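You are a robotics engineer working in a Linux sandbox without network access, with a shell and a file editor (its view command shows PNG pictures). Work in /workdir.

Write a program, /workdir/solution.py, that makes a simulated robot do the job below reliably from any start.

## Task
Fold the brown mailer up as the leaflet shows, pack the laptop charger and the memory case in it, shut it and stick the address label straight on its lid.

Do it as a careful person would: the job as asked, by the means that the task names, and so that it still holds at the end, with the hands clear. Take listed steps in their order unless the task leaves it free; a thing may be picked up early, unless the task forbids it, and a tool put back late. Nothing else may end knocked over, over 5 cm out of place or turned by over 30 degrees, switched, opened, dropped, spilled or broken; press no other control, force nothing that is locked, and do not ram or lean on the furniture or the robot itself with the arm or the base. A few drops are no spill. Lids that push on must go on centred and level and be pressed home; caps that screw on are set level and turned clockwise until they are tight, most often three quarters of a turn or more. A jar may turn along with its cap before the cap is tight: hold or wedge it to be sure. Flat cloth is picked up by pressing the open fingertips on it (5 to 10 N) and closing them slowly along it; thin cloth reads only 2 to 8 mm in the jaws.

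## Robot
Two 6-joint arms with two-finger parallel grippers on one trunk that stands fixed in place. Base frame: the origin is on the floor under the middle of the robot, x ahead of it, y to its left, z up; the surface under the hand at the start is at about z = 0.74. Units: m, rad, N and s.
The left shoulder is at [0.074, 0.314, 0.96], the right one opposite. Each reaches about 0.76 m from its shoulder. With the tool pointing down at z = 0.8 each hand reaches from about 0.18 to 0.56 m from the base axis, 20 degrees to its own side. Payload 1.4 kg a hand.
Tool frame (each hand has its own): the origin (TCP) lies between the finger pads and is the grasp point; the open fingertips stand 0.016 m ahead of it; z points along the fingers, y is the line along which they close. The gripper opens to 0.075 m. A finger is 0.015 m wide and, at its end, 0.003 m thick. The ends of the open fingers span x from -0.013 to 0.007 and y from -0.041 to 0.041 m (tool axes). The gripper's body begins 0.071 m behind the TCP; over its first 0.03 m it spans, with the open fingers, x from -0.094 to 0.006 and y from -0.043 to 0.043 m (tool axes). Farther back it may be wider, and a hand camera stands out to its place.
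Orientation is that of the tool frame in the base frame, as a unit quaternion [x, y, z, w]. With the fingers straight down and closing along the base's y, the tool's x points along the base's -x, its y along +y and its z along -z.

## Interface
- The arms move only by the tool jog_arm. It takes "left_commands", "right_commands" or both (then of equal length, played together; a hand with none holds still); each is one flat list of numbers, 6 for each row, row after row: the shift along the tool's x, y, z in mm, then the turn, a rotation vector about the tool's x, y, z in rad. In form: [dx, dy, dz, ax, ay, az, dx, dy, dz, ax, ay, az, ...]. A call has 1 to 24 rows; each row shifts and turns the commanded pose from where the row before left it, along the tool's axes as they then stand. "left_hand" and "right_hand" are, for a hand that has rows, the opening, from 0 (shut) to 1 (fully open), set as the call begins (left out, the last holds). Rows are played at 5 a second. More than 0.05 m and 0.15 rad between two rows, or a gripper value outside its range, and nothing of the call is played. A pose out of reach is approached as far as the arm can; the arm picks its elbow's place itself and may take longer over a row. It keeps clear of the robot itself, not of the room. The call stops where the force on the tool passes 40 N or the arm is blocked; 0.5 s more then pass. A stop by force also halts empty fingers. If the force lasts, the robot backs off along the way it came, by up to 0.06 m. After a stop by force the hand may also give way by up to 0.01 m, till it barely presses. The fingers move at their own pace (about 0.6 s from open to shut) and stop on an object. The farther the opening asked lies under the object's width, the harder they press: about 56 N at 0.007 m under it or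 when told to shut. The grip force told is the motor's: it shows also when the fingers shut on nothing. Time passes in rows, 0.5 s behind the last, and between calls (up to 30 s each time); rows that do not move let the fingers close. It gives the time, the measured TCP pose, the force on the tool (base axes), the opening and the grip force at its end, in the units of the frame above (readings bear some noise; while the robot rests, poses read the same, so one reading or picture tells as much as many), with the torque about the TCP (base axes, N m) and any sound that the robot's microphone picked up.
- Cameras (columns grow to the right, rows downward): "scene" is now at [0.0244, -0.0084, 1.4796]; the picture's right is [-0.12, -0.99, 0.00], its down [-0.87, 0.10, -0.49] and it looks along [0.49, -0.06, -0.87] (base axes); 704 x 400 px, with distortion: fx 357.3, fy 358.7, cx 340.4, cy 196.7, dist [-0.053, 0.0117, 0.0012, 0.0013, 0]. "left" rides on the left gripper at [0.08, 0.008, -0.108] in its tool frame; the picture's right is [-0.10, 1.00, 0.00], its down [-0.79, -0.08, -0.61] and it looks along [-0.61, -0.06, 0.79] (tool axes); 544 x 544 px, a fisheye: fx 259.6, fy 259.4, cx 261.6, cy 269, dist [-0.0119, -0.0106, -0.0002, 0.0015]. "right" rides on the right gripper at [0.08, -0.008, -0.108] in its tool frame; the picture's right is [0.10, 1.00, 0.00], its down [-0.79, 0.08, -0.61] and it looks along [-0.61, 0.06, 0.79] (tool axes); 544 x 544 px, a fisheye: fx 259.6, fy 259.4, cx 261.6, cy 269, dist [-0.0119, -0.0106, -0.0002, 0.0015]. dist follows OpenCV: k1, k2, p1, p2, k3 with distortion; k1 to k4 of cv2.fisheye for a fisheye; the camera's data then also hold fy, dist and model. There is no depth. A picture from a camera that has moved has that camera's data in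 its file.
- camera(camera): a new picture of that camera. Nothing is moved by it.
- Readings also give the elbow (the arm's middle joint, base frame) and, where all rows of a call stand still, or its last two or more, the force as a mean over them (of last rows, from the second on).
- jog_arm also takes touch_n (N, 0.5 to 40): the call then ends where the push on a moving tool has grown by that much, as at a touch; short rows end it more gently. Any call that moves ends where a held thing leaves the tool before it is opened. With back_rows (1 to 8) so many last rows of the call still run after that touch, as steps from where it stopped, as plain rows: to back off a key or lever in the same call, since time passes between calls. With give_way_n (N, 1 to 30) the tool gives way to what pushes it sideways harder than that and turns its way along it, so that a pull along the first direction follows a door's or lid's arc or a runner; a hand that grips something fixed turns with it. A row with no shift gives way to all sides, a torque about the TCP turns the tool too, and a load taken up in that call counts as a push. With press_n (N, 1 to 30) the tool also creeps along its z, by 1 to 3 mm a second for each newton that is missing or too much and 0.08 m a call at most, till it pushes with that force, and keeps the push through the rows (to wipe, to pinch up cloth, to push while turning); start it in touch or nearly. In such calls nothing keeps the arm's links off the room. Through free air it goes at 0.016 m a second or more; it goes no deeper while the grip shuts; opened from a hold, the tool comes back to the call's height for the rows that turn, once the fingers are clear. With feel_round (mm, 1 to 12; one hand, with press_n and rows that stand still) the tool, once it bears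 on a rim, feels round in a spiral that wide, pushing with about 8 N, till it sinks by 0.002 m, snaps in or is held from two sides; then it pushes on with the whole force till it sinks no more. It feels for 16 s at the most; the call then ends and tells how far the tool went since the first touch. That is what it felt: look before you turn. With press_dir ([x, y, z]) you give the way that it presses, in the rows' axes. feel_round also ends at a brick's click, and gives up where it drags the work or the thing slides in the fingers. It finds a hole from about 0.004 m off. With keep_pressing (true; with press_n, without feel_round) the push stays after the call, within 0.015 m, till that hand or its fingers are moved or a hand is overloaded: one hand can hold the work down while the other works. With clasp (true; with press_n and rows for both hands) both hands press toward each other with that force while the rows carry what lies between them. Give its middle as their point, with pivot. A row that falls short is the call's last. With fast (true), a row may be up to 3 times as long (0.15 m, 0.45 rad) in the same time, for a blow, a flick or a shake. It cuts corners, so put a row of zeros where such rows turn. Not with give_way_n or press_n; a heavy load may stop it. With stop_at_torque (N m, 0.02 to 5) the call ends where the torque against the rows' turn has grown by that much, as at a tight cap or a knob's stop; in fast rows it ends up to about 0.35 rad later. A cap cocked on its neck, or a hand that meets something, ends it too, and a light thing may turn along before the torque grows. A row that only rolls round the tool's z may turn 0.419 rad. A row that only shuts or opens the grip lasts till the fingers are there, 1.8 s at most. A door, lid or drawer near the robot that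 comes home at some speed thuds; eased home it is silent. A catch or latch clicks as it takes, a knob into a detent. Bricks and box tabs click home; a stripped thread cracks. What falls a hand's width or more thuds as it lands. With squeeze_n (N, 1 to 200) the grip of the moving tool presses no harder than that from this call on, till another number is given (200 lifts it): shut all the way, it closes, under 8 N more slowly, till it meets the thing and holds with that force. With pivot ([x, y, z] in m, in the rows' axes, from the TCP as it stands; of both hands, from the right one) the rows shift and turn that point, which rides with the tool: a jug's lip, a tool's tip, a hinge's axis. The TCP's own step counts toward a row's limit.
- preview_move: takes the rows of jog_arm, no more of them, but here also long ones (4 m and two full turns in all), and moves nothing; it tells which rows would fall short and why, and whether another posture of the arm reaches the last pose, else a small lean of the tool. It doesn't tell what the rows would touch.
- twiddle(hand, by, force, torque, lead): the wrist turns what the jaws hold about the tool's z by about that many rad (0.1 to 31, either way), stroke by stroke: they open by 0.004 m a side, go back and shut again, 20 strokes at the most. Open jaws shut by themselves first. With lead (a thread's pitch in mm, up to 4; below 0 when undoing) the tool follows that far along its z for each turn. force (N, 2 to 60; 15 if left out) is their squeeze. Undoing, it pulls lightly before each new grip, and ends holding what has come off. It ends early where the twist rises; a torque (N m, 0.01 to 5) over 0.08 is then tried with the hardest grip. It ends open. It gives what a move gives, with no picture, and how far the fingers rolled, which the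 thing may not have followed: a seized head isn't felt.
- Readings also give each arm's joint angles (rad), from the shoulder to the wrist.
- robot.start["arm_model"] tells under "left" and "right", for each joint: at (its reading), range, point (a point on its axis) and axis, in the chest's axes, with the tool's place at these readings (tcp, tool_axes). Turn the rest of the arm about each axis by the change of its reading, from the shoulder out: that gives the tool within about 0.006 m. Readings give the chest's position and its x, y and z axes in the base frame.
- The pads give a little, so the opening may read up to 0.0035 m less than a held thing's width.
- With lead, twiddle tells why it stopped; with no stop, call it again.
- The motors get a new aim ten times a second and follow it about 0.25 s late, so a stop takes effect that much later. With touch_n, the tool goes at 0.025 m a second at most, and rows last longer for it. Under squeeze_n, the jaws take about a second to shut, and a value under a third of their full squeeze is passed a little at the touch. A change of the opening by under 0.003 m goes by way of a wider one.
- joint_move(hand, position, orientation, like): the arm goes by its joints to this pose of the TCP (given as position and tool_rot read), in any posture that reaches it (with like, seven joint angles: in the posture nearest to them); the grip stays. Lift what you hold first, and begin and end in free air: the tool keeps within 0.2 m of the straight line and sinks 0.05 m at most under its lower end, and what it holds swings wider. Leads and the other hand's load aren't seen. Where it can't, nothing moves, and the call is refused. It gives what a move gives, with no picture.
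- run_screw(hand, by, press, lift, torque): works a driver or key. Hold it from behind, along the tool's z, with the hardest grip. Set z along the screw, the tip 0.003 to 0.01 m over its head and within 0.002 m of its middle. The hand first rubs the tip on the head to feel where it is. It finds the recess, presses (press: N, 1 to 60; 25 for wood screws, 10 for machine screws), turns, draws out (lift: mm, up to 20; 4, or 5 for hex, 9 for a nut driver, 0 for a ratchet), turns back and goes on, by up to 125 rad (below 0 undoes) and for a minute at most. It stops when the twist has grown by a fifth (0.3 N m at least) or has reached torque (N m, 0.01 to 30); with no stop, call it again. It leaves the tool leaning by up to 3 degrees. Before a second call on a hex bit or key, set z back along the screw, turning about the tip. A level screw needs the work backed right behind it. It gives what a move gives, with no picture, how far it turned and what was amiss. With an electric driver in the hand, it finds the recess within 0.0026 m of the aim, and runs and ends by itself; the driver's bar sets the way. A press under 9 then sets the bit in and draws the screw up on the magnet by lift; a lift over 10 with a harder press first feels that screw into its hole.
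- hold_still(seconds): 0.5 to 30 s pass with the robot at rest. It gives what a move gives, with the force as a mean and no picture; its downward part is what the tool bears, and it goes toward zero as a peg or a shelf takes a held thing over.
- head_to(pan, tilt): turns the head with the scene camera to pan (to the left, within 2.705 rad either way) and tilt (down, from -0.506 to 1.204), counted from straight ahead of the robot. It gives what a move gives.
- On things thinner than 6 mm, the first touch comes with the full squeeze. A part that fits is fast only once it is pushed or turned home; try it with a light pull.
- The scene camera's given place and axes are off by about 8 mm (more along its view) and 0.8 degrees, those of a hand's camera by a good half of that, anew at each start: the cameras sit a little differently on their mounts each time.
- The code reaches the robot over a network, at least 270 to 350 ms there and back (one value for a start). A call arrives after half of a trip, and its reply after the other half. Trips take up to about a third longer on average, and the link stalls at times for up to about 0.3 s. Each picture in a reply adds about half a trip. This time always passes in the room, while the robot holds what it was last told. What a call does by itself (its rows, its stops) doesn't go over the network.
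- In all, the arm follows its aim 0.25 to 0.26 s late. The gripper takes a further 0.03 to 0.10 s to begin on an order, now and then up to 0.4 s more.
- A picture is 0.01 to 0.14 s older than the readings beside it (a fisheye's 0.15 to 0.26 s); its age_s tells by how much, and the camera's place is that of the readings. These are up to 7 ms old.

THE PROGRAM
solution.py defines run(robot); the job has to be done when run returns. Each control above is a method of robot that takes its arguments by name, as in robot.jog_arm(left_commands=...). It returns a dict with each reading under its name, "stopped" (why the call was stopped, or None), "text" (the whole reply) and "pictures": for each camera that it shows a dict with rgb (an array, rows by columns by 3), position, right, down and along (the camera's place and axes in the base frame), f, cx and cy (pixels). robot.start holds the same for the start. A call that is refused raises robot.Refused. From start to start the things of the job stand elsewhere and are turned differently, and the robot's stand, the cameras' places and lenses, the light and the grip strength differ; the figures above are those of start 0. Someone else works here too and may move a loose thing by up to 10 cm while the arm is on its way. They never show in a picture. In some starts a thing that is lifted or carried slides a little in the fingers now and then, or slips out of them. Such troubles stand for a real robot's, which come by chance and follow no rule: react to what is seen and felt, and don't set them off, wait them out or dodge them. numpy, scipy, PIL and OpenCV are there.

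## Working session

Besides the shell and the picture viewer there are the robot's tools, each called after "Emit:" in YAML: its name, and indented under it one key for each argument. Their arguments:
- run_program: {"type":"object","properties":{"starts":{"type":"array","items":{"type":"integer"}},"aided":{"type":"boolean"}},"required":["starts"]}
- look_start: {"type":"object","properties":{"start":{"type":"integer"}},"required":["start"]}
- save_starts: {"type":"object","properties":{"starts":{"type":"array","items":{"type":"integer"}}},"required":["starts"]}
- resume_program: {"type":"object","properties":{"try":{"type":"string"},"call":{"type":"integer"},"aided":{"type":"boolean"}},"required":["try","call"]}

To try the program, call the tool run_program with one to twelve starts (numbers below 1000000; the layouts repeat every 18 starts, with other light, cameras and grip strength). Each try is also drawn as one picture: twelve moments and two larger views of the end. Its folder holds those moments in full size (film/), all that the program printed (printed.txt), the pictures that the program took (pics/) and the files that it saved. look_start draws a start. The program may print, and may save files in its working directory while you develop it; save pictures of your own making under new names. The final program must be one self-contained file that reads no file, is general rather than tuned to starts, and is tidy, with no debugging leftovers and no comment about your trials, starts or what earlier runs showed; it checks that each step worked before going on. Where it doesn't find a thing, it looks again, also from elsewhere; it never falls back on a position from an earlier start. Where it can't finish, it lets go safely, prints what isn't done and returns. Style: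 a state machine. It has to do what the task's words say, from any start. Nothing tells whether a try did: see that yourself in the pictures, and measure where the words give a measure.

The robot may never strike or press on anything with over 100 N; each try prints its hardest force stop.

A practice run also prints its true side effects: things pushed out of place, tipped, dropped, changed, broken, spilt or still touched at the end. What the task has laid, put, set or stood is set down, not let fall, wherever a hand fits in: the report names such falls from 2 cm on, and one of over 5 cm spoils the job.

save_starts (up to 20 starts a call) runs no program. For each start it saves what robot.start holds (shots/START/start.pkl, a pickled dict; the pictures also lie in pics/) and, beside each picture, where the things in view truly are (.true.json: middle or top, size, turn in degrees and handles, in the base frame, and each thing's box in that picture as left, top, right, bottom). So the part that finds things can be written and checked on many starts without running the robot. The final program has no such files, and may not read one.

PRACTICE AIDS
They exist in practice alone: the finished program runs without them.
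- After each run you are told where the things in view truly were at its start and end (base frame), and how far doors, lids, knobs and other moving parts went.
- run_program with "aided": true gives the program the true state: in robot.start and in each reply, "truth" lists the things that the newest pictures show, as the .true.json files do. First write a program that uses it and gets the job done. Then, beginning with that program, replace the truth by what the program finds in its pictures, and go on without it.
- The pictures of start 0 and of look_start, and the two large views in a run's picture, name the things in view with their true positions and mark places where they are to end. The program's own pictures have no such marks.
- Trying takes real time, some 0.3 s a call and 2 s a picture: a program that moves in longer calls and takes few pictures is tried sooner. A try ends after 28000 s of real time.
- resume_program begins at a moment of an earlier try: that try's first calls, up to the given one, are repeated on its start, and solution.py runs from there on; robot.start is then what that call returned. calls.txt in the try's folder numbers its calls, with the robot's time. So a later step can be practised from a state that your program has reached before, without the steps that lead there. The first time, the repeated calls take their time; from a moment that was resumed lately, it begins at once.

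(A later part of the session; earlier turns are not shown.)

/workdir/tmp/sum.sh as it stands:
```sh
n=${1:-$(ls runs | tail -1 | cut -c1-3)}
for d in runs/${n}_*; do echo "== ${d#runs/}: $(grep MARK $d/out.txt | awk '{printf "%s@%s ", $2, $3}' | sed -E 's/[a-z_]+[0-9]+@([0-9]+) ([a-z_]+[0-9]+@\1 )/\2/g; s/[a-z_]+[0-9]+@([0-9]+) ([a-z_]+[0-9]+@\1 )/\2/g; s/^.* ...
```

Emit:
run_program:
  starts: [1,2,3,4,6,7,14,15]
  aided: true

```text
start 1: the program ran to its end; ended at 1162 s after 498 calls; force stops 0; side effects: none; picture: runs/070_start1/film.png
truly, at the start (base frame, m): brown mailer middle [0.348, -0.062, 0.741], turned -86.0 degrees; laptop charger middle [0.444, 0.371, 0.751], turned -114.0 degrees; brown mailer inside top [0.352, -0.062, 0.743], turned -86.0 degrees; memory case middle [0.437, 0.191, 0.748], turned -78.0 degrees; address label middle [0.531, -0.383, 0.815], turned -54.0 degrees; brown mailer right front ear middle [0.266, -0.191, 0.741], turned to -0.0 degrees (shut 90.0, open 0.0); brown mailer right outer wall middle [0.358, -0.192, 0.741], turned to 0.0 degrees (shut 90.0, open 0.0); brown mailer front wall middle [0.256, -0.069, 0.741], turned to 0.0 degrees (shut 90.0, open 0.0); brown mailer right wall top middle [0.36, -0.227, 0.741], turned to 0.0 degrees (shut 90.0, open 0.0); brown mailer right inner wall middle [0.363, -0.261, 0.741], turned to 0.0 degrees (shut 90.0, open 0.0); brown mailer left inner wall middle [0.334, 0.137, 0.741], turned to 0.0 degrees (shut 90.0, open 0.0); brown mailer right back ear middle [0.449, -0.177, 0.741], turned to 0.0 degrees (shut 90.0, open 0.0); brown mailer left wall top middle [0.336, 0.102, 0.741], turned to 0.0 degrees (shut 90.0, open 0.0); brown mailer back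 wall middle [0.441, -0.055, 0.741], turned to -0.0 degrees (shut 90.0, open 0.0); brown mailer left outer wall middle [0.339, 0.068, 0.741], turned to 0.0 degrees (shut 90.0, open 0.0); brown mailer left front ear middle [0.248, 0.053, 0.741], turned to -0.0 degrees (shut 90.0, open 0.0)
truly, at the end (base frame, m): brown mailer middle [0.389, 0.018, 0.741], turned -94.0 degrees; laptop charger middle [0.412, 0.034, 0.754], turned 86.0 degrees; memory case middle [0.364, -0.007, 0.751], turned -94.0 degrees; address label middle [0.531, -0.383, 0.815], turned -54.0 degrees; red plug middle [0.319, 0.465, 0.745], turned -90.0 degrees; yellow plug middle [0.318, 0.575, 0.746], turned -90.0 degrees; red lead middle [0.47, 0.465, 0.743]; orange plug middle [0.32, 0.63, 0.744], turned -90.0 degrees; yellow lead middle [0.47, 0.575, 0.743]; label feeder middle [0.552, -0.367, 0.777], turned -54.0 degrees; new keyboard middle [0.46, -0.615, 0.751], turned 0.0 degrees; brown mailer left lid wing middle [0.393, 0.104, 0.823], turned to 94.2 degrees (shut 90.0, open 0.0); brown mailer left wall top middle [0.396, 0.113, 0.805], turned to 75.8 degrees (shut 90.0, open 0.0); orange lead middle [0.47, 0.628, 0.743]; brown mailer left outer wall middle [0.397, 0.117, 0.773], turned to 89.7 degrees (shut 90.0, open 0.0); brown mailer left inner wall middle [0.396, 0.11, 0.775], turned to 103.4 degrees (shut 90.0, open 0.0)
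truly, parts that move: brown mailer right front ear turns from 90 (shut) to 0 (open) degrees: -0 at the start, -2.1 to 161.9 on the way, 89.5 at the end; brown mailer right outer wall turns from 90 (shut) to 0 (open) degrees: 0 at the start, -0.1 to 90.8 on the way, 89.7 at the end; brown mailer front wall turns from 90 (shut) to 0 (open) degrees: 0 at the start, 0 to 135.4 on the way, 84.5 at the end; brown mailer right wall top turns from 90 (shut) to 0 (open) degrees: 0 at the start, -1.3 to 81.5 on the way, 79.3 at the end; brown mailer right inner wall turns from 90 (shut) to 0 (open) degrees: 0 at the start, 0 to 131.8 on the way, 99.9 at the end; brown mailer left inner wall turns from 90 (shut) to 0 (open) degrees: 0 at the start, 0 to 122.8 on the way, 103.4 at the end; brown mailer right back ear turns from 90 (shut) to 0 (open) degrees: 0 at the start, -1 to 157 on the way, 89.6 at the end; brown mailer left wall top turns from 90 (shut) to 0 (open) degrees: 0 at the start, -1.3 to 80.8 on the way, 75.8 at the end
Stopped: shutting the lid does not succeed. Not done: shutting the lid; taking the label; sticking the label on; rubbing the label down.

start 2: the program ran to its end; ended at 1214 s after 529 calls; force stops 2, the hardest at 40 N; side effects: none; picture: runs/070_start2/film.png
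truly, at the start (base frame, m): brown mailer middle [0.37, 0.094, 0.741], turned -96.0 degrees; laptop charger middle [0.578, 0.259, 0.751], turned 10.0 degrees; brown mailer inside top [0.374, 0.093, 0.743], turned -96.0 degrees; memory case middle [0.338, 0.434, 0.748], turned 150.0 degrees; address label middle [0.473, -0.351, 0.815], turned -107.0 degrees; brown mailer right front ear middle [0.266, -0.018, 0.741], turned to -0.0 degrees (shut 90.0, open 0.0); brown mailer left front ear middle [0.292, 0.225, 0.741], turned to -0.0 degrees (shut 90.0, open 0.0); brown mailer left outer wall middle [0.384, 0.223, 0.741], turned to 0.0 degrees (shut 90.0, open 0.0); brown mailer left wall top middle [0.387, 0.258, 0.741], turned to 0.0 degrees (shut 90.0, open 0.0); brown mailer right outer wall middle [0.357, -0.036, 0.741], turned to 0.0 degrees (shut 90.0, open 0.0); brown mailer right wall top middle [0.353, -0.07, 0.741], turned to 0.0 degrees (shut 90.0, open 0.0); brown mailer right inner wall middle [0.349, -0.104, 0.741], turned to 0.0 degrees (shut 90.0, open 0.0); brown mailer left inner wall middle [0.391, 0.292, 0.741], turned to 0.0 degrees (shut 90.0, open 0.0); brown mailer front wall middle [0.278, 0.103, 0.741], turned to 0.0 degrees (shut 90.0, open 0.0); brown mailer left back ear middle [0.474, 0.206, 0.741], turned to 0.0 degrees (shut 90.0, open 0.0); brown mailer right back ear middle [0.449, -0.038, 0.741], turned to 0.0 degrees (shut 90.0, open 0.0)
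truly, at the end (base frame, m): brown mailer middle [0.432, 0.004, 0.741], turned -74.0 degrees; memory case middle [0.412, -0.028, 0.751], turned 106.0 degrees; address label middle [0.438, -0.01, 0.804], turned -73.0 degrees; red plug middle [0.319, 0.565, 0.745], turned -90.0 degrees; label feeder middle [0.498, -0.359, 0.777], turned -107.0 degrees; new keyboard middle [0.46, -0.515, 0.751], turned 0.0 degrees; red lead middle [0.47, 0.565, 0.743]; yellow plug middle [0.318, 0.675, 0.746], turned -90.0 degrees; retaining cap middle [0.481, -0.646, 0.767], turned -90.0 degrees; brown mailer left wall top middle [0.406, 0.096, 0.805], turned to 89.7 degrees (shut 90.0, open 0.0); orange plug middle [0.32, 0.73, 0.744], turned -90.0 degrees; yellow lead middle [0.47, 0.675, 0.743]; brown mailer left outer wall middle [0.405, 0.099, 0.773], turned to 89.5 degrees (shut 90.0, open 0.0); steel bracket middle [0.525, -0.657, 0.765], turned -90.0 degrees; brown mailer left inner wall middle [0.407, 0.092, 0.774], turned to 89.7 degrees (shut 90.0, open 0.0); brown mailer left lid wing middle [0.415, 0.088, 0.779], turned to 93.8 degrees (shut 90.0, open 0.0)
truly, parts that move: brown mailer right front ear turns from 90 (shut) to 0 (open) degrees: -0 at the start, -3.2 to 159 on the way, 89.5 at the end; brown mailer left front ear turns from 90 (shut) to 0 (open) degrees: -0 at the start, -3.2 to 157.8 on the way, 89.5 at the end; brown mailer left outer wall turns from 90 (shut) to 0 (open) degrees: 0 at the start, -0.2 to 92.5 on the way, 89.5 at the end; brown mailer left wall top turns from 90 (shut) to 0 (open) degrees: 0 at the start, 0 to 91 on the way, 89.7 at the end; brown mailer right outer wall turns from 90 (shut) to 0 (open) degrees: 0 at the start, -0.1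 to 90.7 on the way, 89.7 at the end; brown mailer right wall top turns from 90 (shut) to 0 (open) degrees: 0 at the start, -1.3 to 81.2 on the way, 77.2 at the end; brown mailer right inner wall turns from 90 (shut) to 0 (open) degrees: 0 at the start, 0 to 135.5 on the way, 102 at the end; brown mailer left inner wall turns from 90 (shut) to 0 (open) degrees: 0 at the start, -0.1 to 123.3 on the way, 89.7 at the end
The mailer is folded, packed, shut and labelled.

start 3: the program ran to its end; ended at 1000 s after 431 calls; force stops 0; side effects: none; picture: runs/070_start3/film.png
truly, at the start (base frame, m): brown mailer middle [0.324, -0.01, 0.741], turned -95.0 degrees; laptop charger middle [0.433, 0.318, 0.751], turned 170.0 degrees; brown mailer inside top [0.328, -0.01, 0.743], turned -95.0 degrees; memory case middle [0.579, 0.231, 0.748], turned -113.0 degrees; address label middle [0.456, -0.393, 0.815], turned -114.0 degrees; red plug middle [0.269, 0.515, 0.745], turned -90.0 degrees; brown mailer right front ear middle [0.222, -0.125, 0.741], turned to -0.0 degrees (shut 90.0, open 0.0); brown mailer right outer wall middle [0.313, -0.139, 0.741], turned to 0.0 degrees (shut 90.0, open 0.0); yellow plug middle [0.268, 0.625, 0.746], turned -90.0 degrees; brown mailer front wall middle [0.231, -0.002, 0.741], turned to 0.0 degrees (shut 90.0, open 0.0); brown mailer right wall top middle [0.31, -0.174, 0.741], turned to 0.0 degrees (shut 90.0, open 0.0); red lead middle [0.42, 0.515, 0.743]; brown mailer right inner wall middle [0.308, -0.208, 0.741], turned to 0.0 degrees (shut 90.0, open 0.0); brown mailer right back ear middle [0.405, -0.139, 0.741], turned to 0.0 degrees (shut 90.0, open 0.0); brown mailer back wall middle [0.416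, -0.017, 0.741], turned to -0.0 degrees (shut 90.0, open 0.0); orange plug middle [0.27, 0.68, 0.744], turned -90.0 degrees
truly, at the end (base frame, m): brown mailer middle [0.422, 0.023, 0.741], turned -76.0 degrees; laptop charger middle [0.436, 0.043, 0.754], turned 105.0 degrees; memory case middle [0.405, -0.011, 0.751], turned -75.0 degrees; address label middle [0.518, -0.338, 0.79], turned -24.0 degrees; red plug middle [0.269, 0.515, 0.745], turned -90.0 degrees; label feeder middle [0.48, -0.404, 0.777], turned -114.0 degrees; red lead middle [0.42, 0.515, 0.743]; new keyboard middle [0.41, -0.565, 0.751], turned 0.0 degrees; yellow plug middle [0.268, 0.625, 0.746], turned -90.0 degrees; yellow lead middle [0.42, 0.625, 0.743]; orange plug middle [0.27, 0.68, 0.744], turned -90.0 degrees; brown mailer left wall top middle [0.398, 0.116, 0.805], turned to 79.7 degrees (shut 90.0, open 0.0); orange lead middle [0.42, 0.678, 0.743]; retaining cap middle [0.431, -0.696, 0.767], turned -90.0 degrees; brown mailer left outer wall middle [0.398, 0.119, 0.773], turned to 89.6 degrees (shut 90.0, open 0.0); red plug middle [0.572, 0.515, 0.745], turned -90.0 degrees
truly, parts that move: brown mailer right front ear turns from 90 (shut) to 0 (open) degrees: -0 at the start, -9.2 to 161 on the way, 89.5 at the end; brown mailer right outer wall turns from 90 (shut) to 0 (open) degrees: 0 at the start, -0.1 to 90.8 on the way, 89.7 at the end; brown mailer front wall turns from 90 (shut) to 0 (open) degrees: 0 at the start, 0 to 139.3 on the way, 83.9 at the end; brown mailer right wall top turns from 90 (shut) to 0 (open) degrees: 0 at the start, -1.7 to 80.3 on the way, 78.1 at the end; brown mailer right inner wall turns from 90 (shut) to 0 (open) degrees: 0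 at the start, 0 to 136.6 on the way, 101.1 at the end; brown mailer right back ear turns from 90 (shut) to 0 (open) degrees: 0 at the start, -1 to 158.6 on the way, 89.6 at the end; brown mailer back wall turns from 90 (shut) to 0 (open) degrees: -0 at the start, -0.1 to 140.5 on the way, 91 at the end; brown mailer left inner wall turns from 90 (shut) to 0 (open) degrees: 0 at the start, 0 to 124 on the way, 99.6 at the end
Stopped: the label is not on the lid. Not done: sticking the label on; rubbing the label down.

start 4: the program ran to its end; ended at 1510 s after 622 calls; force stops 0; side effects: none; picture: runs/070_start4/film.png
truly, at the start (base frame, m): brown mailer middle [0.29, -0.079, 0.741], turned -70.0 degrees; laptop charger middle [0.298, 0.228, 0.751], turned 104.0 degrees; brown mailer inside top [0.294, -0.078, 0.743], turned -70.0 degrees; memory case middle [0.454, 0.22, 0.748], turned -92.0 degrees; address label middle [0.382, -0.42, 0.815], turned -112.0 degrees; brown mailer left back ear middle [0.334, 0.068, 0.741], turned to 0.0 degrees (shut 90.0, open 0.0); brown mailer left wall top middle [0.233, 0.076, 0.741], turned to 0.0 degrees (shut 90.0, open 0.0); brown mailer left inner wall middle [0.221, 0.108, 0.741], turned to 0.0 degrees (shut 90.0, open 0.0); brown mailer left outer wall middle [0.245, 0.043, 0.741], turned to 0.0 degrees (shut 90.0, open 0.0); brown mailer left lid wing middle [0.426, 0.089, 0.741], turned to 0.0 degrees (shut 90.0, open 0.0); brown mailer right outer wall middle [0.335, -0.201, 0.741], turned to 0.0 degrees (shut 90.0, open 0.0); brown mailer back wall middle [0.378, -0.047, 0.741], turned to -0.0 degrees (shut 90.0, open 0.0); brown mailer left front ear middle [0.162, 0.004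, 0.741], turned to -0.0 degrees (shut 90.0, open 0.0); brown mailer right front ear middle [0.247, -0.226, 0.741], turned to -0.0 degrees (shut 90.0, open 0.0); brown mailer right wall top middle [0.347, -0.234, 0.741], turned to 0.0 degrees (shut 90.0, open 0.0); brown mailer front wall middle [0.203, -0.111, 0.741], turned to 0.0 degrees (shut 90.0, open 0.0)
truly, at the end (base frame, m): brown mailer middle [0.421, 0.021, 0.741], turned -78.0 degrees; laptop charger middle [0.436, 0.031, 0.754], turned 104.0 degrees; memory case middle [0.4, -0.009, 0.751], turned 105.0 degrees; address label middle [0.425, 0.003, 0.804], turned -77.0 degrees; label feeder middle [0.406, -0.43, 0.777], turned -112.0 degrees; red plug middle [0.219, 0.415, 0.745], turned -90.0 degrees; red lead middle [0.37, 0.415, 0.743]; yellow plug middle [0.218, 0.525, 0.746], turned -90.0 degrees; yellow lead middle [0.37, 0.525, 0.743]; orange plug middle [0.22, 0.58, 0.744], turned -90.0 degrees; orange lead middle [0.37, 0.578, 0.743]; red plug middle [0.522, 0.415, 0.745], turned -90.0 degrees; new keyboard middle [0.36, -0.665, 0.751], turned 0.0 degrees; yellow plug middle [0.522, 0.525, 0.746], turned -90.0 degrees; brown mailer left wall top middle [0.401, 0.114, 0.805], turned to 81.8 degrees (shut 90.0, open 0.0); orange plug middle [0.52, 0.58, 0.744], turned -90.0 degrees
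truly, parts that move: brown mailer left back ear turns from 90 (shut) to 0 (open) degrees: 0 at the start, -11.9 to 149.2 on the way, 89.6 at the end; brown mailer left wall top turns from 90 (shut) to 0 (open) degrees: 0 at the start, -0.1 to 84.6 on the way, 81.8 at the end; brown mailer left inner wall turns from 90 (shut) to 0 (open) degrees: 0 at the start, -0.2 to 120.1 on the way, 97.5 at the end; brown mailer left outer wall turns from 90 (shut) to 0 (open) degrees: 0 at the start, -0.2 to 92.5 on the way, 89.6 at the end; brown mailer left lid wing turns from 90 (shut) to 0 (open) degrees: 0 at the start, 0 to 172 on the way, 93.9 at the end; brown mailer right outer wall turns from 90 (shut) to 0 (open) degrees: 0 at the start, -0.2 to 90.6 on the way, 89.7 at the end; brown mailer back wall turns from 90 (shut) to 0 (open) degrees: -0 at the start, -0.1 to 140.6 on the way, 90.9 at the end; brown mailer left front ear turns from 90 (shut) to 0 (open) degrees: -0 at the start, -1.4 to 153.5 on the way, 89.5 at the end
The mailer is folded, packed, shut and labelled.

start 6: the program ran to its end; ended at 1343 s after 594 calls; force stops 11, the hardest at 42 N; side effects: none; picture: runs/070_start6/film.png
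truly, at the start (base frame, m): brown mailer middle [0.33, 0.011, 0.741], turned -59.0 degrees; laptop charger middle [0.321, 0.405, 0.751], turned -98.0 degrees; brown mailer inside top [0.333, 0.013, 0.743], turned -59.0 degrees; memory case middle [0.512, 0.415, 0.748], turned -2.0 degrees; address label middle [0.458, -0.285, 0.815], turned -122.0 degrees; brown mailer right front ear middle [0.314, -0.142, 0.741], turned to -0.0 degrees (shut 90.0, open 0.0); brown mailer right outer wall middle [0.397, -0.101, 0.741], turned to 0.0 degrees (shut 90.0, open 0.0); brown mailer front wall middle [0.25, -0.037, 0.741], turned to 0.0 degrees (shut 90.0, open 0.0); brown mailer right wall top middle [0.415, -0.131, 0.741], turned to 0.0 degrees (shut 90.0, open 0.0); brown mailer left inner wall middle [0.227, 0.181, 0.741], turned to 0.0 degrees (shut 90.0, open 0.0); brown mailer left back ear middle [0.345, 0.163, 0.741], turned to 0.0 degrees (shut 90.0, open 0.0); brown mailer left wall top middle [0.245, 0.152, 0.741], turned to 0.0 degrees (shut 90.0, open 0.0); brown mailer right inner wall middle [0.433, -0.16, 0.741], turned to 0.0 degrees (shut 90.0, open 0.0); brown mailer left outer wall middle [0.263, 0.122, 0.741], turned to 0.0 degrees (shut 90.0, open 0.0); brown mailer left lid wing middle [0.432, 0.201, 0.741], turned to 0.0 degrees (shut 90.0, open 0.0); brown mailer right back ear middle [0.472, -0.047, 0.741], turned to 0.0 degrees (shut 90.0, open 0.0)
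truly, at the end (base frame, m): brown mailer middle [0.372, 0.069, 0.741], turned -92.0 degrees; laptop charger middle [0.28, 0.336, 0.751], turned 89.0 degrees; brown mailer inside top [0.376, 0.069, 0.743], turned -92.0 degrees; memory case middle [0.454, 0.304, 0.748], turned -90.0 degrees; address label middle [0.458, -0.285, 0.815], turned -123.0 degrees; new keyboard middle [0.36, -0.515, 0.751], turned 0.0 degrees; red plug middle [0.219, 0.565, 0.745], turned -90.0 degrees; red lead middle [0.37, 0.565, 0.743]; label feeder middle [0.48, -0.299, 0.777], turned -123.0 degrees; brown mailer left lid wing middle [0.452, 0.174, 0.865], turned to 27.2 degrees (shut 90.0, open 0.0); brown mailer left wall top middle [0.375, 0.164, 0.805], turned to 76.6 degrees (shut 90.0, open 0.0); retaining cap middle [0.381, -0.646, 0.767], turned -90.0 degrees; brown mailer left outer wall middle [0.375, 0.167, 0.773], turned to 89.7 degrees (shut 90.0, open 0.0); brown mailer left inner wall middle [0.375, 0.16, 0.775], turned to 102.6 degrees (shut 90.0, open 0.0); brown mailer left back ear middle [0.413, 0.163, 0.775], turned to 89.5 degrees (shut 90.0, open 0.0); steel bracket middle [0.425, -0.657, 0.765], turned -90.0 degrees
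truly, parts that move: brown mailer right front ear turns from 90 (shut) to 0 (open) degrees: -0 at the start, -3.7 to 166.7 on the way, 89.2 at the end; brown mailer right outer wall turns from 90 (shut) to 0 (open) degrees: 0 at the start, -0.2 to 0.3 on the way, 0.1 at the end; brown mailer front wall turns from 90 (shut) to 0 (open) degrees: 0 at the start, 0 to 136.4 on the way, 91.2 at the end; brown mailer right wall top turns from 90 (shut) to 0 (open) degrees: 0 at the start, -1.7 to 5.5 on the way, -0.9 at the end; brown mailer left inner wall turns from 90 (shut) to 0 (open) degrees: 0 at the start, 0 to 121.2 on the way, 102.6 at the end; brown mailer left back ear turns from 90 (shut) to 0 (open) degrees: 0 at the start, -16.5 to 151.7 on the way, 89.5 at the end; brown mailer left wall top turns from 90 (shut) to 0 (open) degrees: 0 at the start, 0 to 80 on the way, 76.6 at the end; brown mailer right inner wall turns from 90 (shut) to 0 (open) degrees: 0 at the start, 0 to 40.8 on the way, 12.3 at the end
Stopped: rolling the side walls does not succeed. Not done: rolling the side walls; packing the charger and the memory case; folding the lid's wings; folding the tuck flap; shutting the lid; taking the label; sticking the label on; rubbing the label down.

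start 7: the program ran to its end; ended at 1225 s after 517 calls; force stops 1, the hardest at 50 N; side effects: none; picture: runs/070_start7/film.png
truly, at the start (base frame, m): brown mailer middle [0.314, -0.12, 0.741], turned -119.0 degrees; laptop charger middle [0.405, 0.26, 0.751], turned 109.0 degrees; brown mailer inside top [0.317, -0.122, 0.743], turned -119.0 degrees; memory case middle [0.301, 0.26, 0.748], turned 20.0 degrees; address label middle [0.322, -0.479, 0.815], turned -105.0 degrees; brown mailer left front ear middle [0.293, 0.031, 0.741], turned to -0.0 degrees (shut 90.0, open 0.0); brown mailer right back ear middle [0.335, -0.272, 0.741], turned to 0.0 degrees (shut 90.0, open 0.0); brown mailer right outer wall middle [0.251, -0.234, 0.741], turned to 0.0 degrees (shut 90.0, open 0.0); brown mailer right wall top middle [0.234, -0.265, 0.741], turned to 0.0 degrees (shut 90.0, open 0.0); brown mailer back wall middle [0.395, -0.165, 0.741], turned to -0.0 degrees (shut 90.0, open 0.0); brown mailer left outer wall middle [0.376, -0.007, 0.741], turned to 0.0 degrees (shut 90.0, open 0.0); brown mailer left wall top middle [0.393, 0.024, 0.741], turned to 0.0 degrees (shut 90.0, open 0.0); brown mailer front wall middle [0.232, -0.075, 0.741], turned to 0.0 degrees (shut 90.0, open 0.0); brown mailer right inner wall middle [0.217, -0.295, 0.741], turned to 0.0 degrees (shut 90.0, open 0.0); brown mailer right lid wing middle [0.422, -0.307, 0.741], turned to 0.0 degrees (shut 90.0, open 0.0); brown mailer left inner wall middle [0.41, 0.054, 0.741], turned to 0.0 degrees (shut 90.0, open 0.0)
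truly, at the end (base frame, m): memory case middle [0.409, -0.007, 0.751], turned -75.0 degrees; address label middle [0.427, 0.01, 0.804], turned -76.0 degrees; label feeder middle [0.347, -0.486, 0.777], turned -105.0 degrees; red plug middle [0.219, 0.415, 0.745], turned -90.0 degrees; red lead middle [0.37, 0.415, 0.743]; yellow plug middle [0.218, 0.525, 0.746], turned -90.0 degrees; yellow lead middle [0.37, 0.525, 0.743]; orange plug middle [0.22, 0.58, 0.744], turned -90.0 degrees; orange lead middle [0.37, 0.578, 0.743]; red plug middle [0.522, 0.415, 0.745], turned -90.0 degrees; new keyboard middle [0.36, -0.665, 0.751], turned 0.0 degrees; yellow plug middle [0.522, 0.525, 0.746], turned -90.0 degrees; brown mailer left wall top middle [0.402, 0.118, 0.805], turned to 79.8 degrees (shut 90.0, open 0.0); orange plug middle [0.52, 0.58, 0.744], turned -90.0 degrees; brown mailer left outer wall middle [0.401, 0.121, 0.773], turned to 89.6 degrees (shut 90.0, open 0.0); brown mailer left inner wall middle [0.403, 0.114, 0.775], turned to 99.5 degrees (shut 90.0, open 0.0)
truly, parts that move: brown mailer left front ear turns from 90 (shut) to 0 (open) degrees: -0 at the start, -9.6 to 156.8 on the way, 89.5 at the end; brown mailer right back ear turns from 90 (shut) to 0 (open) degrees: 0 at the start, -0.9 to 160 on the way, 89.6 at the end; brown mailer right outer wall turns from 90 (shut) to 0 (open) degrees: 0 at the start, -0.2 to 90.7 on the way, 89.7 at the end; brown mailer right wall top turns from 90 (shut) to 0 (open) degrees: 0 at the start, -0.2 to 81.9 on the way, 79.3 at the end; brown mailer back wall turns from 90 (shut) to 0 (open) degrees: -0 at the start, -0.1 to 140.7 on the way, 91 at the end; brown mailer left outer wall turns from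 90 (shut) to 0 (open) degrees: 0 at the start, -0.2 to 91.3 on the way, 89.6 at the end; brown mailer left wall top turns from 90 (shut) to 0 (open) degrees: 0 at the start, -0.1 to 80.8 on the way, 79.8 at the end; brown mailer front wall turns from 90 (shut) to 0 (open) degrees: 0 at the start, 0 to 139.5 on the way, 84 at the end
The mailer is folded, packed, shut and labelled.

start 14: the program ran to its end; ended at 1437 s after 605 calls; force stops 1, the hardest at 40 N; side effects: none; picture: runs/070_start14/film.png
truly, at the start (base frame, m): brown mailer middle [0.348, -0.074, 0.741], turned -61.0 degrees; laptop charger middle [0.4, 0.309, 0.751], turned 65.0 degrees; brown mailer inside top [0.352, -0.072, 0.743], turned -61.0 degrees; memory case middle [0.547, 0.222, 0.748], turned -37.0 degrees; address label middle [0.453, -0.389, 0.815], turned -107.0 degrees; brown mailer left back ear middle [0.368, 0.078, 0.741], turned to 0.0 degrees (shut 90.0, open 0.0); brown mailer left wall top middle [0.267, 0.07, 0.741], turned to 0.0 degrees (shut 90.0, open 0.0); brown mailer left inner wall middle [0.25, 0.1, 0.741], turned to 0.0 degrees (shut 90.0, open 0.0); brown mailer left outer wall middle [0.284, 0.039, 0.741], turned to 0.0 degrees (shut 90.0, open 0.0); brown mailer front wall middle [0.267, -0.119, 0.741], turned to 0.0 degrees (shut 90.0, open 0.0); brown mailer right front ear middle [0.328, -0.226, 0.741], turned to -0.0 degrees (shut 90.0, open 0.0); brown mailer left lid wing middle [0.456, 0.113, 0.741], turned to 0.0 degrees (shut 90.0, open 0.0); brown mailer right outer wall middle [0.412, -0.187, 0.741], turned to 0.0 degrees (shut 90.0, open 0.0); brown mailer left front ear middle [0.208, -0.012, 0.741], turned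 to -0.0 degrees (shut 90.0, open 0.0); brown mailer back wall middle [0.429, -0.028, 0.741], turned to -0.0 degrees (shut 90.0, open 0.0); brown mailer right wall top middle [0.429, -0.218, 0.741], turned to 0.0 degrees (shut 90.0, open 0.0)
truly, at the end (base frame, m): brown mailer middle [0.365, 0.019, 0.741], turned -89.0 degrees; laptop charger middle [0.388, 0.035, 0.754], turned -88.0 degrees; memory case middle [0.344, -0.012, 0.751], turned -89.0 degrees; address label middle [0.453, -0.389, 0.815], turned -107.0 degrees; red plug middle [0.269, 0.465, 0.745], turned -90.0 degrees; red lead middle [0.42, 0.465, 0.743]; yellow plug middle [0.268, 0.575, 0.746], turned -90.0 degrees; label feeder middle [0.477, -0.397, 0.777], turned -107.0 degrees; orange plug middle [0.27, 0.63, 0.744], turned -90.0 degrees; yellow lead middle [0.42, 0.575, 0.743]; new keyboard middle [0.41, -0.615, 0.751], turned 0.0 degrees; orange lead middle [0.42, 0.628, 0.743]; brown mailer left wall top middle [0.363, 0.114, 0.805], turned to 78.3 degrees (shut 90.0, open 0.0); brown mailer left lid wing middle [0.369, 0.105, 0.824], turned to 93.1 degrees (shut 90.0, open 0.0); brown mailer left front ear middle [0.326, 0.113, 0.774], turned to 89.5 degrees (shut 90.0, open 0.0); brown mailer left outer wall middle [0.363, 0.117, 0.773], turned to 89.6 degrees (shut 90.0, open 0.0)
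truly, parts that move: brown mailer left back ear turns from 90 (shut) to 0 (open) degrees: 0 at the start, -8.3 to 148.4 on the way, 89.5 at the end; brown mailer left wall top turns from 90 (shut) to 0 (open) degrees: 0 at the start, -1.2 to 80.6 on the way, 78.3 at the end; brown mailer left inner wall turns from 90 (shut) to 0 (open) degrees: 0 at the start, 0 to 123.3 on the way, 100.9 at the end; brown mailer left outer wall turns from 90 (shut) to 0 (open) degrees: 0 at the start, -0.1 to 92.2 on the way, 89.6 at the end; brown mailer front wall turns from 90 (shut) to 0 (open) degrees: 0 at the start, 0 to 136.7 on the way, 83.9 at the end; brown mailer right front ear turns from 90 (shut) to 0 (open) degrees: -0 at the start, -4.1 to 160 on the way, 89.5 at the end; brown mailer left lid wing turns from 90 (shut) to 0 (open) degrees: 0 at the start, 0 to 172 on the way, 93.1 at the end; brown mailer right outer wall turns from 90 (shut) to 0 (open) degrees: 0 at the start, -0.1 to 90.7 on the way, 89.7 at the end
Stopped: shutting the lid does not succeed. Not done: shutting the lid; taking the label; sticking the label on; rubbing the label down.

start 15: the program ran to its end; ended at 1158 s after 498 calls; force stops 0; side effects: none; picture: runs/070_start15/film.png
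truly, at the start (base frame, m): brown mailer middle [0.346, -0.087, 0.741], turned -104.0 degrees; laptop charger middle [0.339, 0.267, 0.751], turned -154.0 degrees; brown mailer inside top [0.35, -0.088, 0.743], turned -104.0 degrees; memory case middle [0.3, 0.357, 0.748], turned 176.0 degrees; address label middle [0.425, -0.426, 0.815], turned -72.0 degrees; brown mailer right outer wall middle [0.315, -0.213, 0.741], turned to 0.0 degrees (shut 90.0, open 0.0); brown mailer front wall middle [0.256, -0.065, 0.741], turned to 0.0 degrees (shut 90.0, open 0.0); brown mailer right front ear middle [0.228, -0.184, 0.741], turned to -0.0 degrees (shut 90.0, open 0.0); brown mailer right wall top middle [0.307, -0.247, 0.741], turned to 0.0 degrees (shut 90.0, open 0.0); brown mailer back wall middle [0.437, -0.109, 0.741], turned to -0.0 degrees (shut 90.0, open 0.0); brown mailer right back ear middle [0.406, -0.228, 0.741], turned to 0.0 degrees (shut 90.0, open 0.0); brown mailer right inner wall middle [0.299, -0.281, 0.741], turned to 0.0 degrees (shut 90.0, open 0.0); brown mailer left outer wall middle [0.377, 0.039, 0.741], turned to 0.0 degrees (shut 90.0, open 0.0); brown mailer left front ear middle [0.286, 0.054, 0.741], turned to -0.0 degrees (shut 90.0, open 0.0); brown mailer left inner wall middle [0.394, 0.106, 0.741], turned to 0.0 degrees (shut 90.0, open 0.0); brown mailer left wall top middle [0.386, 0.073, 0.741], turned to 0.0 degrees (shut 90.0, open 0.0)
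truly, at the end (base frame, m): brown mailer middle [0.427, 0.038, 0.741], turned -67.0 degrees; memory case middle [0.412, 0.0, 0.751], turned 113.0 degrees; address label middle [0.429, 0.022, 0.804], turned -66.0 degrees; red plug middle [0.269, 0.465, 0.745], turned -90.0 degrees; label feeder middle [0.45, -0.417, 0.777], turned -72.0 degrees; red lead middle [0.42, 0.465, 0.743]; yellow plug middle [0.268, 0.575, 0.746], turned -90.0 degrees; yellow lead middle [0.42, 0.575, 0.743]; orange plug middle [0.27, 0.63, 0.744], turned -90.0 degrees; new keyboard middle [0.41, -0.615, 0.751], turned 0.0 degrees; orange lead middle [0.42, 0.628, 0.743]; brown mailer left wall top middle [0.389, 0.125, 0.805], turned to 89.3 degrees (shut 90.0, open 0.0); brown mailer left outer wall middle [0.388, 0.129, 0.773], turned to 89.5 degrees (shut 90.0, open 0.0); red plug middle [0.572, 0.465, 0.745], turned -90.0 degrees; brown mailer left inner wall middle [0.391, 0.122, 0.774], turned to 90.1 degrees (shut 90.0, open 0.0); brown mailer left lid wing middle [0.401, 0.103, 0.787], turned to 138.3 degrees (shut 90.0, open 0.0)
truly, parts that move: brown mailer right outer wall turns from 90 (shut) to 0 (open) degrees: 0 at the start, -0.1 to 90.7 on the way, 89.6 at the end; brown mailer front wall turns from 90 (shut) to 0 (open) degrees: 0 at the start, 0 to 137.9 on the way, 84.6 at the end; brown mailer right front ear turns from 90 (shut) to 0 (open) degrees: -0 at the start, -6.4 to 161.1 on the way, 89.5 at the end; brown mailer right wall top turns from 90 (shut) to 0 (open) degrees: 0 at the start, -1.2 to 82.5 on the way, 78.6 at the end; brown mailer back wall turns from 90 (shut) to 0 (open) degrees: -0 at the start, -0.2 to 139.9 on the way, 89.4 at the end; brown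 mailer right back ear turns from 90 (shut) to 0 (open) degrees: 0 at the start, -0.9 to 161.6 on the way, 89.6 at the end; brown mailer right inner wall turns from 90 (shut) to 0 (open) degrees: 0 at the start, 0 to 136.1 on the way, 100.6 at the end; brown mailer left outer wall turns from 90 (shut) to 0 (open) degrees: 0 at the start, -0.2 to 91.5 on the way, 89.5 at the end
The mailer is folded, packed, shut and labelled.
```

```bash
cd /workdir; bash tmp/sum.sh 070; for s in 1 14; do echo "=== $s"; awk '/MARK flap2/{f=1} f' runs/070_start$s/out.txt | sed -E 's/ (l|r)(fe|be|i|o|t)=[0-9-]+//g; s/ F=8[0-9]//' | cut -c1-150 | head -42; done
```

```text
== 070_start1: nick_strips1@75 nick_strips2@91 nick_wing1@99 nick_front1@107 nick_front2@123 nick_front3@131 nick_front4@155 back_wall1@163 front_wall1@180 ears1@195 side_wall1@215 ears3@260 side_wall2@273 pack1@308 pack2@319 pack3@330 wings1@332 wings2@362 flap1@393 shut1@410 shut2@438 shut3@458 shut4@465 shut5@472 shut6@479 shut7@486 
<run_path>.Trouble: shutting the lid does not succeed
== 070_start14: nick_strips1@76 nick_strips2@100 nick_strips3@108 nick_wing1@116 nick_wing2@124 nick_front1@132 nick_front2@148 back_wall1@164 front_wall1@181 front_wall2@196 front_wall3@219 front_wall4@242 ears1@265 side_wall1@285 ears3@320 side_wall2@333 pack1@364 pack2@375 pack3@386 wings1@388 wings2@418 flap1@449 shut1@466 shut2@493 shut3@513 shut4@533 shut5@553 shut6@573 shut7@593 
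<run_path>.Trouble: shutting the lid does not succeed
== 070_start15: nick_strips1@74 nick_strips2@90 nick_strips3@98 nick_wing1@106 nick_front1@114 nick_front2@130 back_wall1@138 front_wall1@155 ears1@170 side_wall1@190 ears3@224 side_wall2@237 pack1@271 pack2@282 pack3@293 wings1@295 wings2@325 flap1@356 shut1@373 shut2@400 shut3@420 fetch_label1@440 fetch_label2@446 stick_label1@455 rub_down1@471 
== 070_start2: nick_strips1@74 nick_strips2@82 nick_wing1@90 nick_front1@98 nick_front2@106 back_wall1@114 front_wall1@131 ears1@146 side_wall1@176 ears3@210 side_wall2@223 side_wall3@259 pack1@304 pack2@315 pack3@326 wings1@328 wings2@358 flap1@389 shut1@406 shut2@433 shut3@453 fetch_label1@473 fetch_label2@479 stick_label1@487 rub_down1@502 
== 070_start3: nick_strips1@66 nick_strips2@82 nick_strips3@90 nick_wing1@98 nick_front1@106 nick_front2@122 back_wall1@130 front_wall1@147 ears1@162 side_wall1@182 ears3@226 side_wall2@239 pack1@268 pack2@279 pack3@290 wings1@292 wings2@322 flap1@353 shut1@370 fetch_label1@397 fetch_label2@403 stick_label1@411 
<run_path>.Trouble: the label is not on the lid
== 070_start4: nick_strips1@77 nick_strips2@101 nick_strips3@109 nick_wing1@117 nick_wing2@125 nick_front1@133 nick_front2@173 nick_front3@213 back_wall1@253 back_wall2@270 front_wall1@287 ears1@302 side_wall1@322 ears3@356 side_wall2@369 pack1@401 pack2@405 pack3@409 pack4@413 pack5@417 pack6@421 pack7@425 pack8@429 pack9@433 pack10@437 pack11@448 pack12@459 wings1@461 wings2@491 flap1@522 shut1@539 fetch_label1@566 fetch_label2@572 stick_label1@580 rub_down1@595 
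== 070_start6: nick_strips1@84 nick_strips2@100 nick_wing1@108 nick_wing2@116 nick_front1@124 nick_front2@164 back_wall1@204 front_wall1@221 front_wall2@236 ears1@259 side_wall1@279 ears3@314 side_wall2@327 side_wall3@363 side_wall4@399 side_wall5@445 side_wall6@481 side_wall7@517 side_wall8@553 ears11@589 
<run_path>.Trouble: rolling the side walls does not succeed
== 070_start7: nick_strips1@75 nick_strips2@99 nick_wing1@107 nick_front1@115 nick_front2@155 back_wall1@195 front_wall1@212 ears1@227 side_wall1@247 ears3@280 side_wall2@293 pack1@321 pack2@332 pack3@343 wings1@345 wings2@375 flap1@406 shut1@423 fetch_label1@450 fetch_label2@456 fetch_label3@467 stick_label1@475 rub_down1@490 
=== 1
MARK flap2 410 t 967.3 00:14:05
MARK shut1 410 t 967.3 00:14:05
#413 rim l(90,-5,72)F(0,-2,3)w70 B=84 L=-3 T=50 lw=94 rw=93 |365,22,-89
#414 rim held l(94,-5,67)F(1,-3,20)w70 B=84 L=-3 T=50 lw=94 rw=93 |365,22,-89
#415 behind r(-10,119,155)F(-4,8,1)w0 B=84 L=-3 T=50 lw=94 rw=93 |365,22,-89
#416 lid 70 r(-12,46,167)F(-2,4,1)w0 l(93,-6,67)F(2,-2,20)w70 B=88 L=14 T=49 lw=94 rw=93 |365,22,-89
#417 lid bent r(-15,-15,122)F(-1,3,2)w0 l(93,-6,67)F(2,-1,20)w70 B=88 L=54 T=49 lw=94 rw=93 |365,22,-89
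#418 lid done r(-10,60,233)F(3,-5,-3)w0 B=91 L=26 T=49 lw=94 rw=93 |365,22,-89
#420 look q0.83 |366,23,-90 err-0,1,-0.5/85 B=84/91 L=42 T=21/49! lw=88/94 rw=88/93
#422 above r(-22,-17,207)F(5,-3,-2)w70 B=91 L=26 T=49 lw=94 rw=93 |365,21,-89
#423 lowered r(-19,-22,148)F(-1,2,2)w70 B=91 L=26 T=49 lw=94 rw=93 |365,21,-89
#424 45 80 [-15.  -58.9 125.8] [-15.2 -55.  153.2] r(-19,-19,151)F(5,-4,13)w72 B=91 L=26 T=42 lw=94 rw=93 |365,21,-89
#426 43 94 [-15.  -54.1 113.9] [-29.8 -29.8 125.6] r(-34,2,131)F(8,-3,12)w66 B=91 L=26 T=70 lw=94 rw=93 |364,18,-90
#427 42 107 [-15.  -47.1 106.7] [-28.6 -23.6 115.6] r(-33,4,124)F(4,4,10)w58 B=91 L=26 T=82 lw=94 rw=93 |362,18,-91
#428 41 109 [-15.  -46.5 104.2] [-28.6 -23.9 114.3] r(-32,3,123)F(3,4,9)w58 B=91 L=26 T=82 lw=94 rw=93 |362,18,-91
#429 39 109 [-15.  -47.8 100.4] [-29.1 -26.1 112. ] r(-33,0,121)F(4,6,11)w58 B=91 L=26 T=82 lw=94 rw=93 |361,18,-91
#430 31 107 [-15.  -53.2  85.3] [-30.6 -34.6 100.8] r(-34,-9,114)F(6,4,11)w60 B=91 L=26 T=80 lw=94 rw=93 |361,18,-91
#431 24 106 [-15.  -55.7  71.3] [-31.3 -38.7  89.4] r(-35,-14,105)F(5,4,11)w60 B=91 L=26 T=80 lw=94 rw=93 |361,18,-91
#432 eased r(-32,-12,107)F(4,0,5)w67 B=91 L=26 T=71 lw=94 rw=93 |359,17,-92
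#433 down r(-34,-11,109)F(7,-4,12)w75 B=91 L=26 T=61 lw=94 rw=93 |359,17,-92
#435 shut r(-36,-9,104)F(6,-2,18)w75 B=91 L=26 T=63 lw=94 rw=93 |359,19,-92 tilt4
#436 off r(-37,-8,165)F(4,-3,-2)w75 B=91 L=26 T=48 lw=94 rw=93 |362,20,-93
resync left [ 3.7 -3.1 -5.6]
resync right [4.5 2.1 2.9]
#438 look q0.86 |363,21,-93 err-2,1,0.0 B=83 L=38 T=35 lw=90/94 rw=88
MARK shut2 438 t 1028.9 00:16:26
resync left [-0.1 -2.2  2.1]
resync right [-2.5 -2.3  0.7]
#441 rim l(92,-6,71)F(2,0,3)w70 B=91 L=26 T=48 lw=94 rw=93 |362,20,-93
#442 rim held l(99,-8,64)F(1,-0,13)w70 B=91 L=26 T=48 lw=94 rw=93 |362,20,-93
#443 above r(-17,-9,217)F(4,-3,-1)w70 B=91 L=26 T=48 lw=94 rw=93 |362,20,-93
#444 lowered r(-19,-31,146)F(3,-2,0)w70 B=91 L=26 T=64 lw=94 rw=93 |362,20,-93
#445 45 80 [-15.  -58.9 125.8] [-14.8 -61.9 128.3] r(-19,-26,125)F(1,-4,2)w70 B=91 L=26 T=74 lw=94 rw=93 |362,20,-93
#446 43 94 [-15.  -54.1 113.9] [-15.3 -54.4 113. ] r(-20,-22,115)F(-1,-1,3)w65 B=91 L=26 T=75 lw=94 rw=93 |373,20,-93
#447 42 107 [-15.  -47.1 106.7] [-15.5 -42.8 107.9] r(-20,-15,114)F(1,-1,2)w57 B=91 L=26 T=74 lw=94 rw=93 |388,19,-94
#448 41 109 [-15.  -46.5 104.2] [-15.8 -44.5 104.6] r(-20,-17,111)F(-1,0,2)w56 B=91 L=26 T=72 lw=94 rw=93 |388,19,-94
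#449 39 109 [-15.  -47.8 100.4] [-15.9 -47.2  99.3] r(-20,-20,106)F(-1,1,2)w56 B=91 L=26 T=69 lw=94 rw=93 |388,19,-94
#450 31 107 [-15.  -53.2  85.3] [-15.7 -52.4  85.8] r(-20,-26,96)F(-3,2,1)w57 B=91 L=26 T=67 lw=94 rw=93 |389,18,-94
#451 24 106 [-15.  -55.7  71.3] [-15.4 -55.3  71.5] r(-20,-30,85)F(1,0,2)w57 B=91 L=26 T=66 lw=94 rw=93 |389,18,-94
#452 eased r(-20,-37,85)F(2,-0,2)w67 B=91 L=26 T=50 lw=94 rw=93 |389,18,-94
#453 down r(-20,-41,76)F(2,-2,2)w74 B=91 L=26 T=46 lw=94 rw=93 |389,18,-94
#455 shut r(-21,-43,70)F(2,-2,10)w74 B=91 L=26 T=26 lw=94 rw=93 |389,19,-94
=== 14
MARK flap2 466 t 1154.3 00:19:00
MARK shut1 466 t 1154.3 00:19:00
resync right [-2.2  1.9  0.3]
#469 rim l(91,-9,71)F(1,-1,2)w70 B=84 L=-5 T=51 lw=94 rw=95 |363,22,-89
#470 rim held l(94,-9,67)F(-1,-0,14)w70 B=84 L=-5 T=51 lw=94 rw=95 |363,22,-89
#471 behind r(-6,121,153)F(-3,7,1)w0 B=84 L=-5 T=51 lw=94 rw=95 |363,22,-89
#472 lid 70 r(-7,45,165)F(-2,6,2)w0 l(93,-10,67)F(1,-0,16)w70 B=90 L=11 T=51 lw=94 rw=95 |363,22,-89
#473 lid bent r(-13,-9,124)F(-1,3,1)w0 l(93,-10,67)F(-1,1,15)w70 B=90 L=50 T=51 lw=99 rw=95 |363,22,-89
#474 lid done r(-6,60,233)F(0,-0,-2)w0 B=91 L=24 T=51 lw=94 rw=95 |363,22,-89
resync right [ 1.7 -2.1 -1.6]
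#476 look q0.83 |362,22,-89 err-0,-0,-0.0/84 B=90/91 L=25/24 T=48/51 lw=88/94 rw=88/95
resync right [-2.6 -0.7  1.5]
#478 above r(-18,4,228)F(5,-5,-4)w70 B=91 L=24 T=50 lw=94 rw=95 |363,22,-89
#479 lowered r(-20,-27,146)F(-2,2,1)w70 B=91 L=43 T=62 lw=96 rw=95 |363,22,-89
#480 45 80 [-15.  -58.9 125.8] [-14.  -63.5 128.5] r(-18,-27,125)F(2,-4,0)w73 B=91 L=46 T=73 lw=97 rw=95 |363,22,-89
#481 43 94 [-15.  -54.1 113.9] [-14.6 -61.1 113.6] r(-19,-29,115)F(-1,1,3)w65 B=91 L=52 T=82 lw=100 rw=95 |363,22,-89
#482 42 107 [-15.  -47.1 106.7] [-14.6 -55.1 104.8] r(-19,-27,109)F(-4,2,3)w57 B=91 L=55 T=95 lw=101 rw=95 |363,22,-89
#483 41 109 [-15.  -46.5 104.2] [-14.4 -51.6 103. ] r(-19,-24,108)F(0,-3,2)w56 B=91 L=55 T=101 lw=101 rw=95 |363,22,-89
#484 39 109 [-15.  -47.8 100.4] [-14.5 -47.3 101. ] r(-19,-20,108)F(2,-3,3)w56 B=91 L=55 T=110 lw=100 rw=95 |363,22,-89
#485 31 107 [-15.  -53.2  85.3] [-15.9 -47.3  86.1] r(-20,-21,97)F(1,-3,2)w58 B=91 L=57 T=115 lw=101 rw=95 |363,22,-89
#486 24 106 [-15.  -55.7  71.3] [-16.8 -48.2  75.5] r(-21,-23,90)F(-1,-1,2)w58 B=91 L=58 T=115 lw=101 rw=95 |363,22,-89
#487 eased r(-22,-31,92)F(2,-1,2)w66 B=91 L=58 T=103 lw=99 rw=95 |363,22,-89
#488 down r(-23,-36,84)F(1,-1,5)w75 B=91 L=73 T=67 lw=95 rw=95 |363,22,-89
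#490 shut r(-22,-39,71)F(0,-1,10)w75 B=91 L=84 T=43 lw=94 rw=95 |363,22,-89
#491 off r(-21,-40,132)F(-1,-0,-1)w75 B=91 L=50 T=57 lw=94 rw=95 |363,22,-89
resync right [ 0.7 -3.1 -1.3]
#493 look q0.98 |364,22,-89 err-0,1,-0.0 B=90 L=53 T=32 lw=86/94 rw=87
MARK shut2 493 t 1212.4 00:21:11
#496 rim l(91,-8,70)F(1,-1,4)w70 B=91 L=48 T=57 lw=94 rw=95 |363,21,-89
#497 rim held l(95,-9,67)F(-0,-1,18)w70 B=91 L=48 T=57 lw=94 rw=95 |363,21,-89
#498 above r(-19,-43,167)F(1,-0,0)w70 B=91 L=48 T=57 lw=94 rw=95 |363,21,-89
#499 lowered r(-19,-26,140)F(-4,6,-1)w70 B=91 L=48 T=60 lw=94 rw=95 |363,21,-89
#500 45 80 [-15.  -58.9 125.8] [-15.6 -62.  127.7] r(-20,-26,124)F(3,-6,0)w70 B=91 L=52 T=65 lw=94 rw=95 |363,21,-89
#501 43 94 [-15.  -54.1 113.9] [-16.  -56.6 114.1] r(-20,-24,116)F(-3,1,1)w65 B=91 L=63 T=65 lw=94 rw=95 |363,21,-89
#502 42 107 [-15.  -47.1 106.7] [-15.4 -52.4 106.8] r(-20,-24,111)F(-4,3,2)w57 B=91 L=69 T=64 lw=94 rw=95 |363,21,-89
#503 41 109 [-15.  -46.5 104.2] [-15.4 -52.1 103.4] r(-20,-24,109)F(-1,-2,1)w56 B=90 L=71 T=64 lw=94 rw=95 |363,21,-89
#504 39 109 [-15.  -47.8 100.4] [-15.6 -52.7  99.3] r(-20,-25,106)F(-2,-0,2)w56 B=90 L=74 T=64 lw=94 rw=95 |363,21,-89
#505 31 107 [-15.  -53.2  85.3] [-15.7 -55.1  84.7] r(-20,-28,95)F(-4,-0,1)w58 B=90 L=81 T=60 lw=94 rw=95 |364,21,-89
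#506 24 106 [-15.  -55.7  71.3] [-24.3 -55.8  78. ] r(-29,-30,92)F(-2,-3,4)w58 B=90 L=84 T=47 lw=94 rw=95 |364,21,-89
#507 eased r(-19,-45,74)F(2,-2,1)w66 B=90 L=81 T=59 lw=94 rw=95 |364,21,-89
#508 down r(-19,-46,76)F(2,-1,7)w75 B=90 L=83 T=52 lw=94 rw=95 |364,21,-89
#510 shut r(-20,-47,71)F(2,-3,12)w74 B=90 L=87 T=30 lw=94 rw=95 |364,21,-89
```

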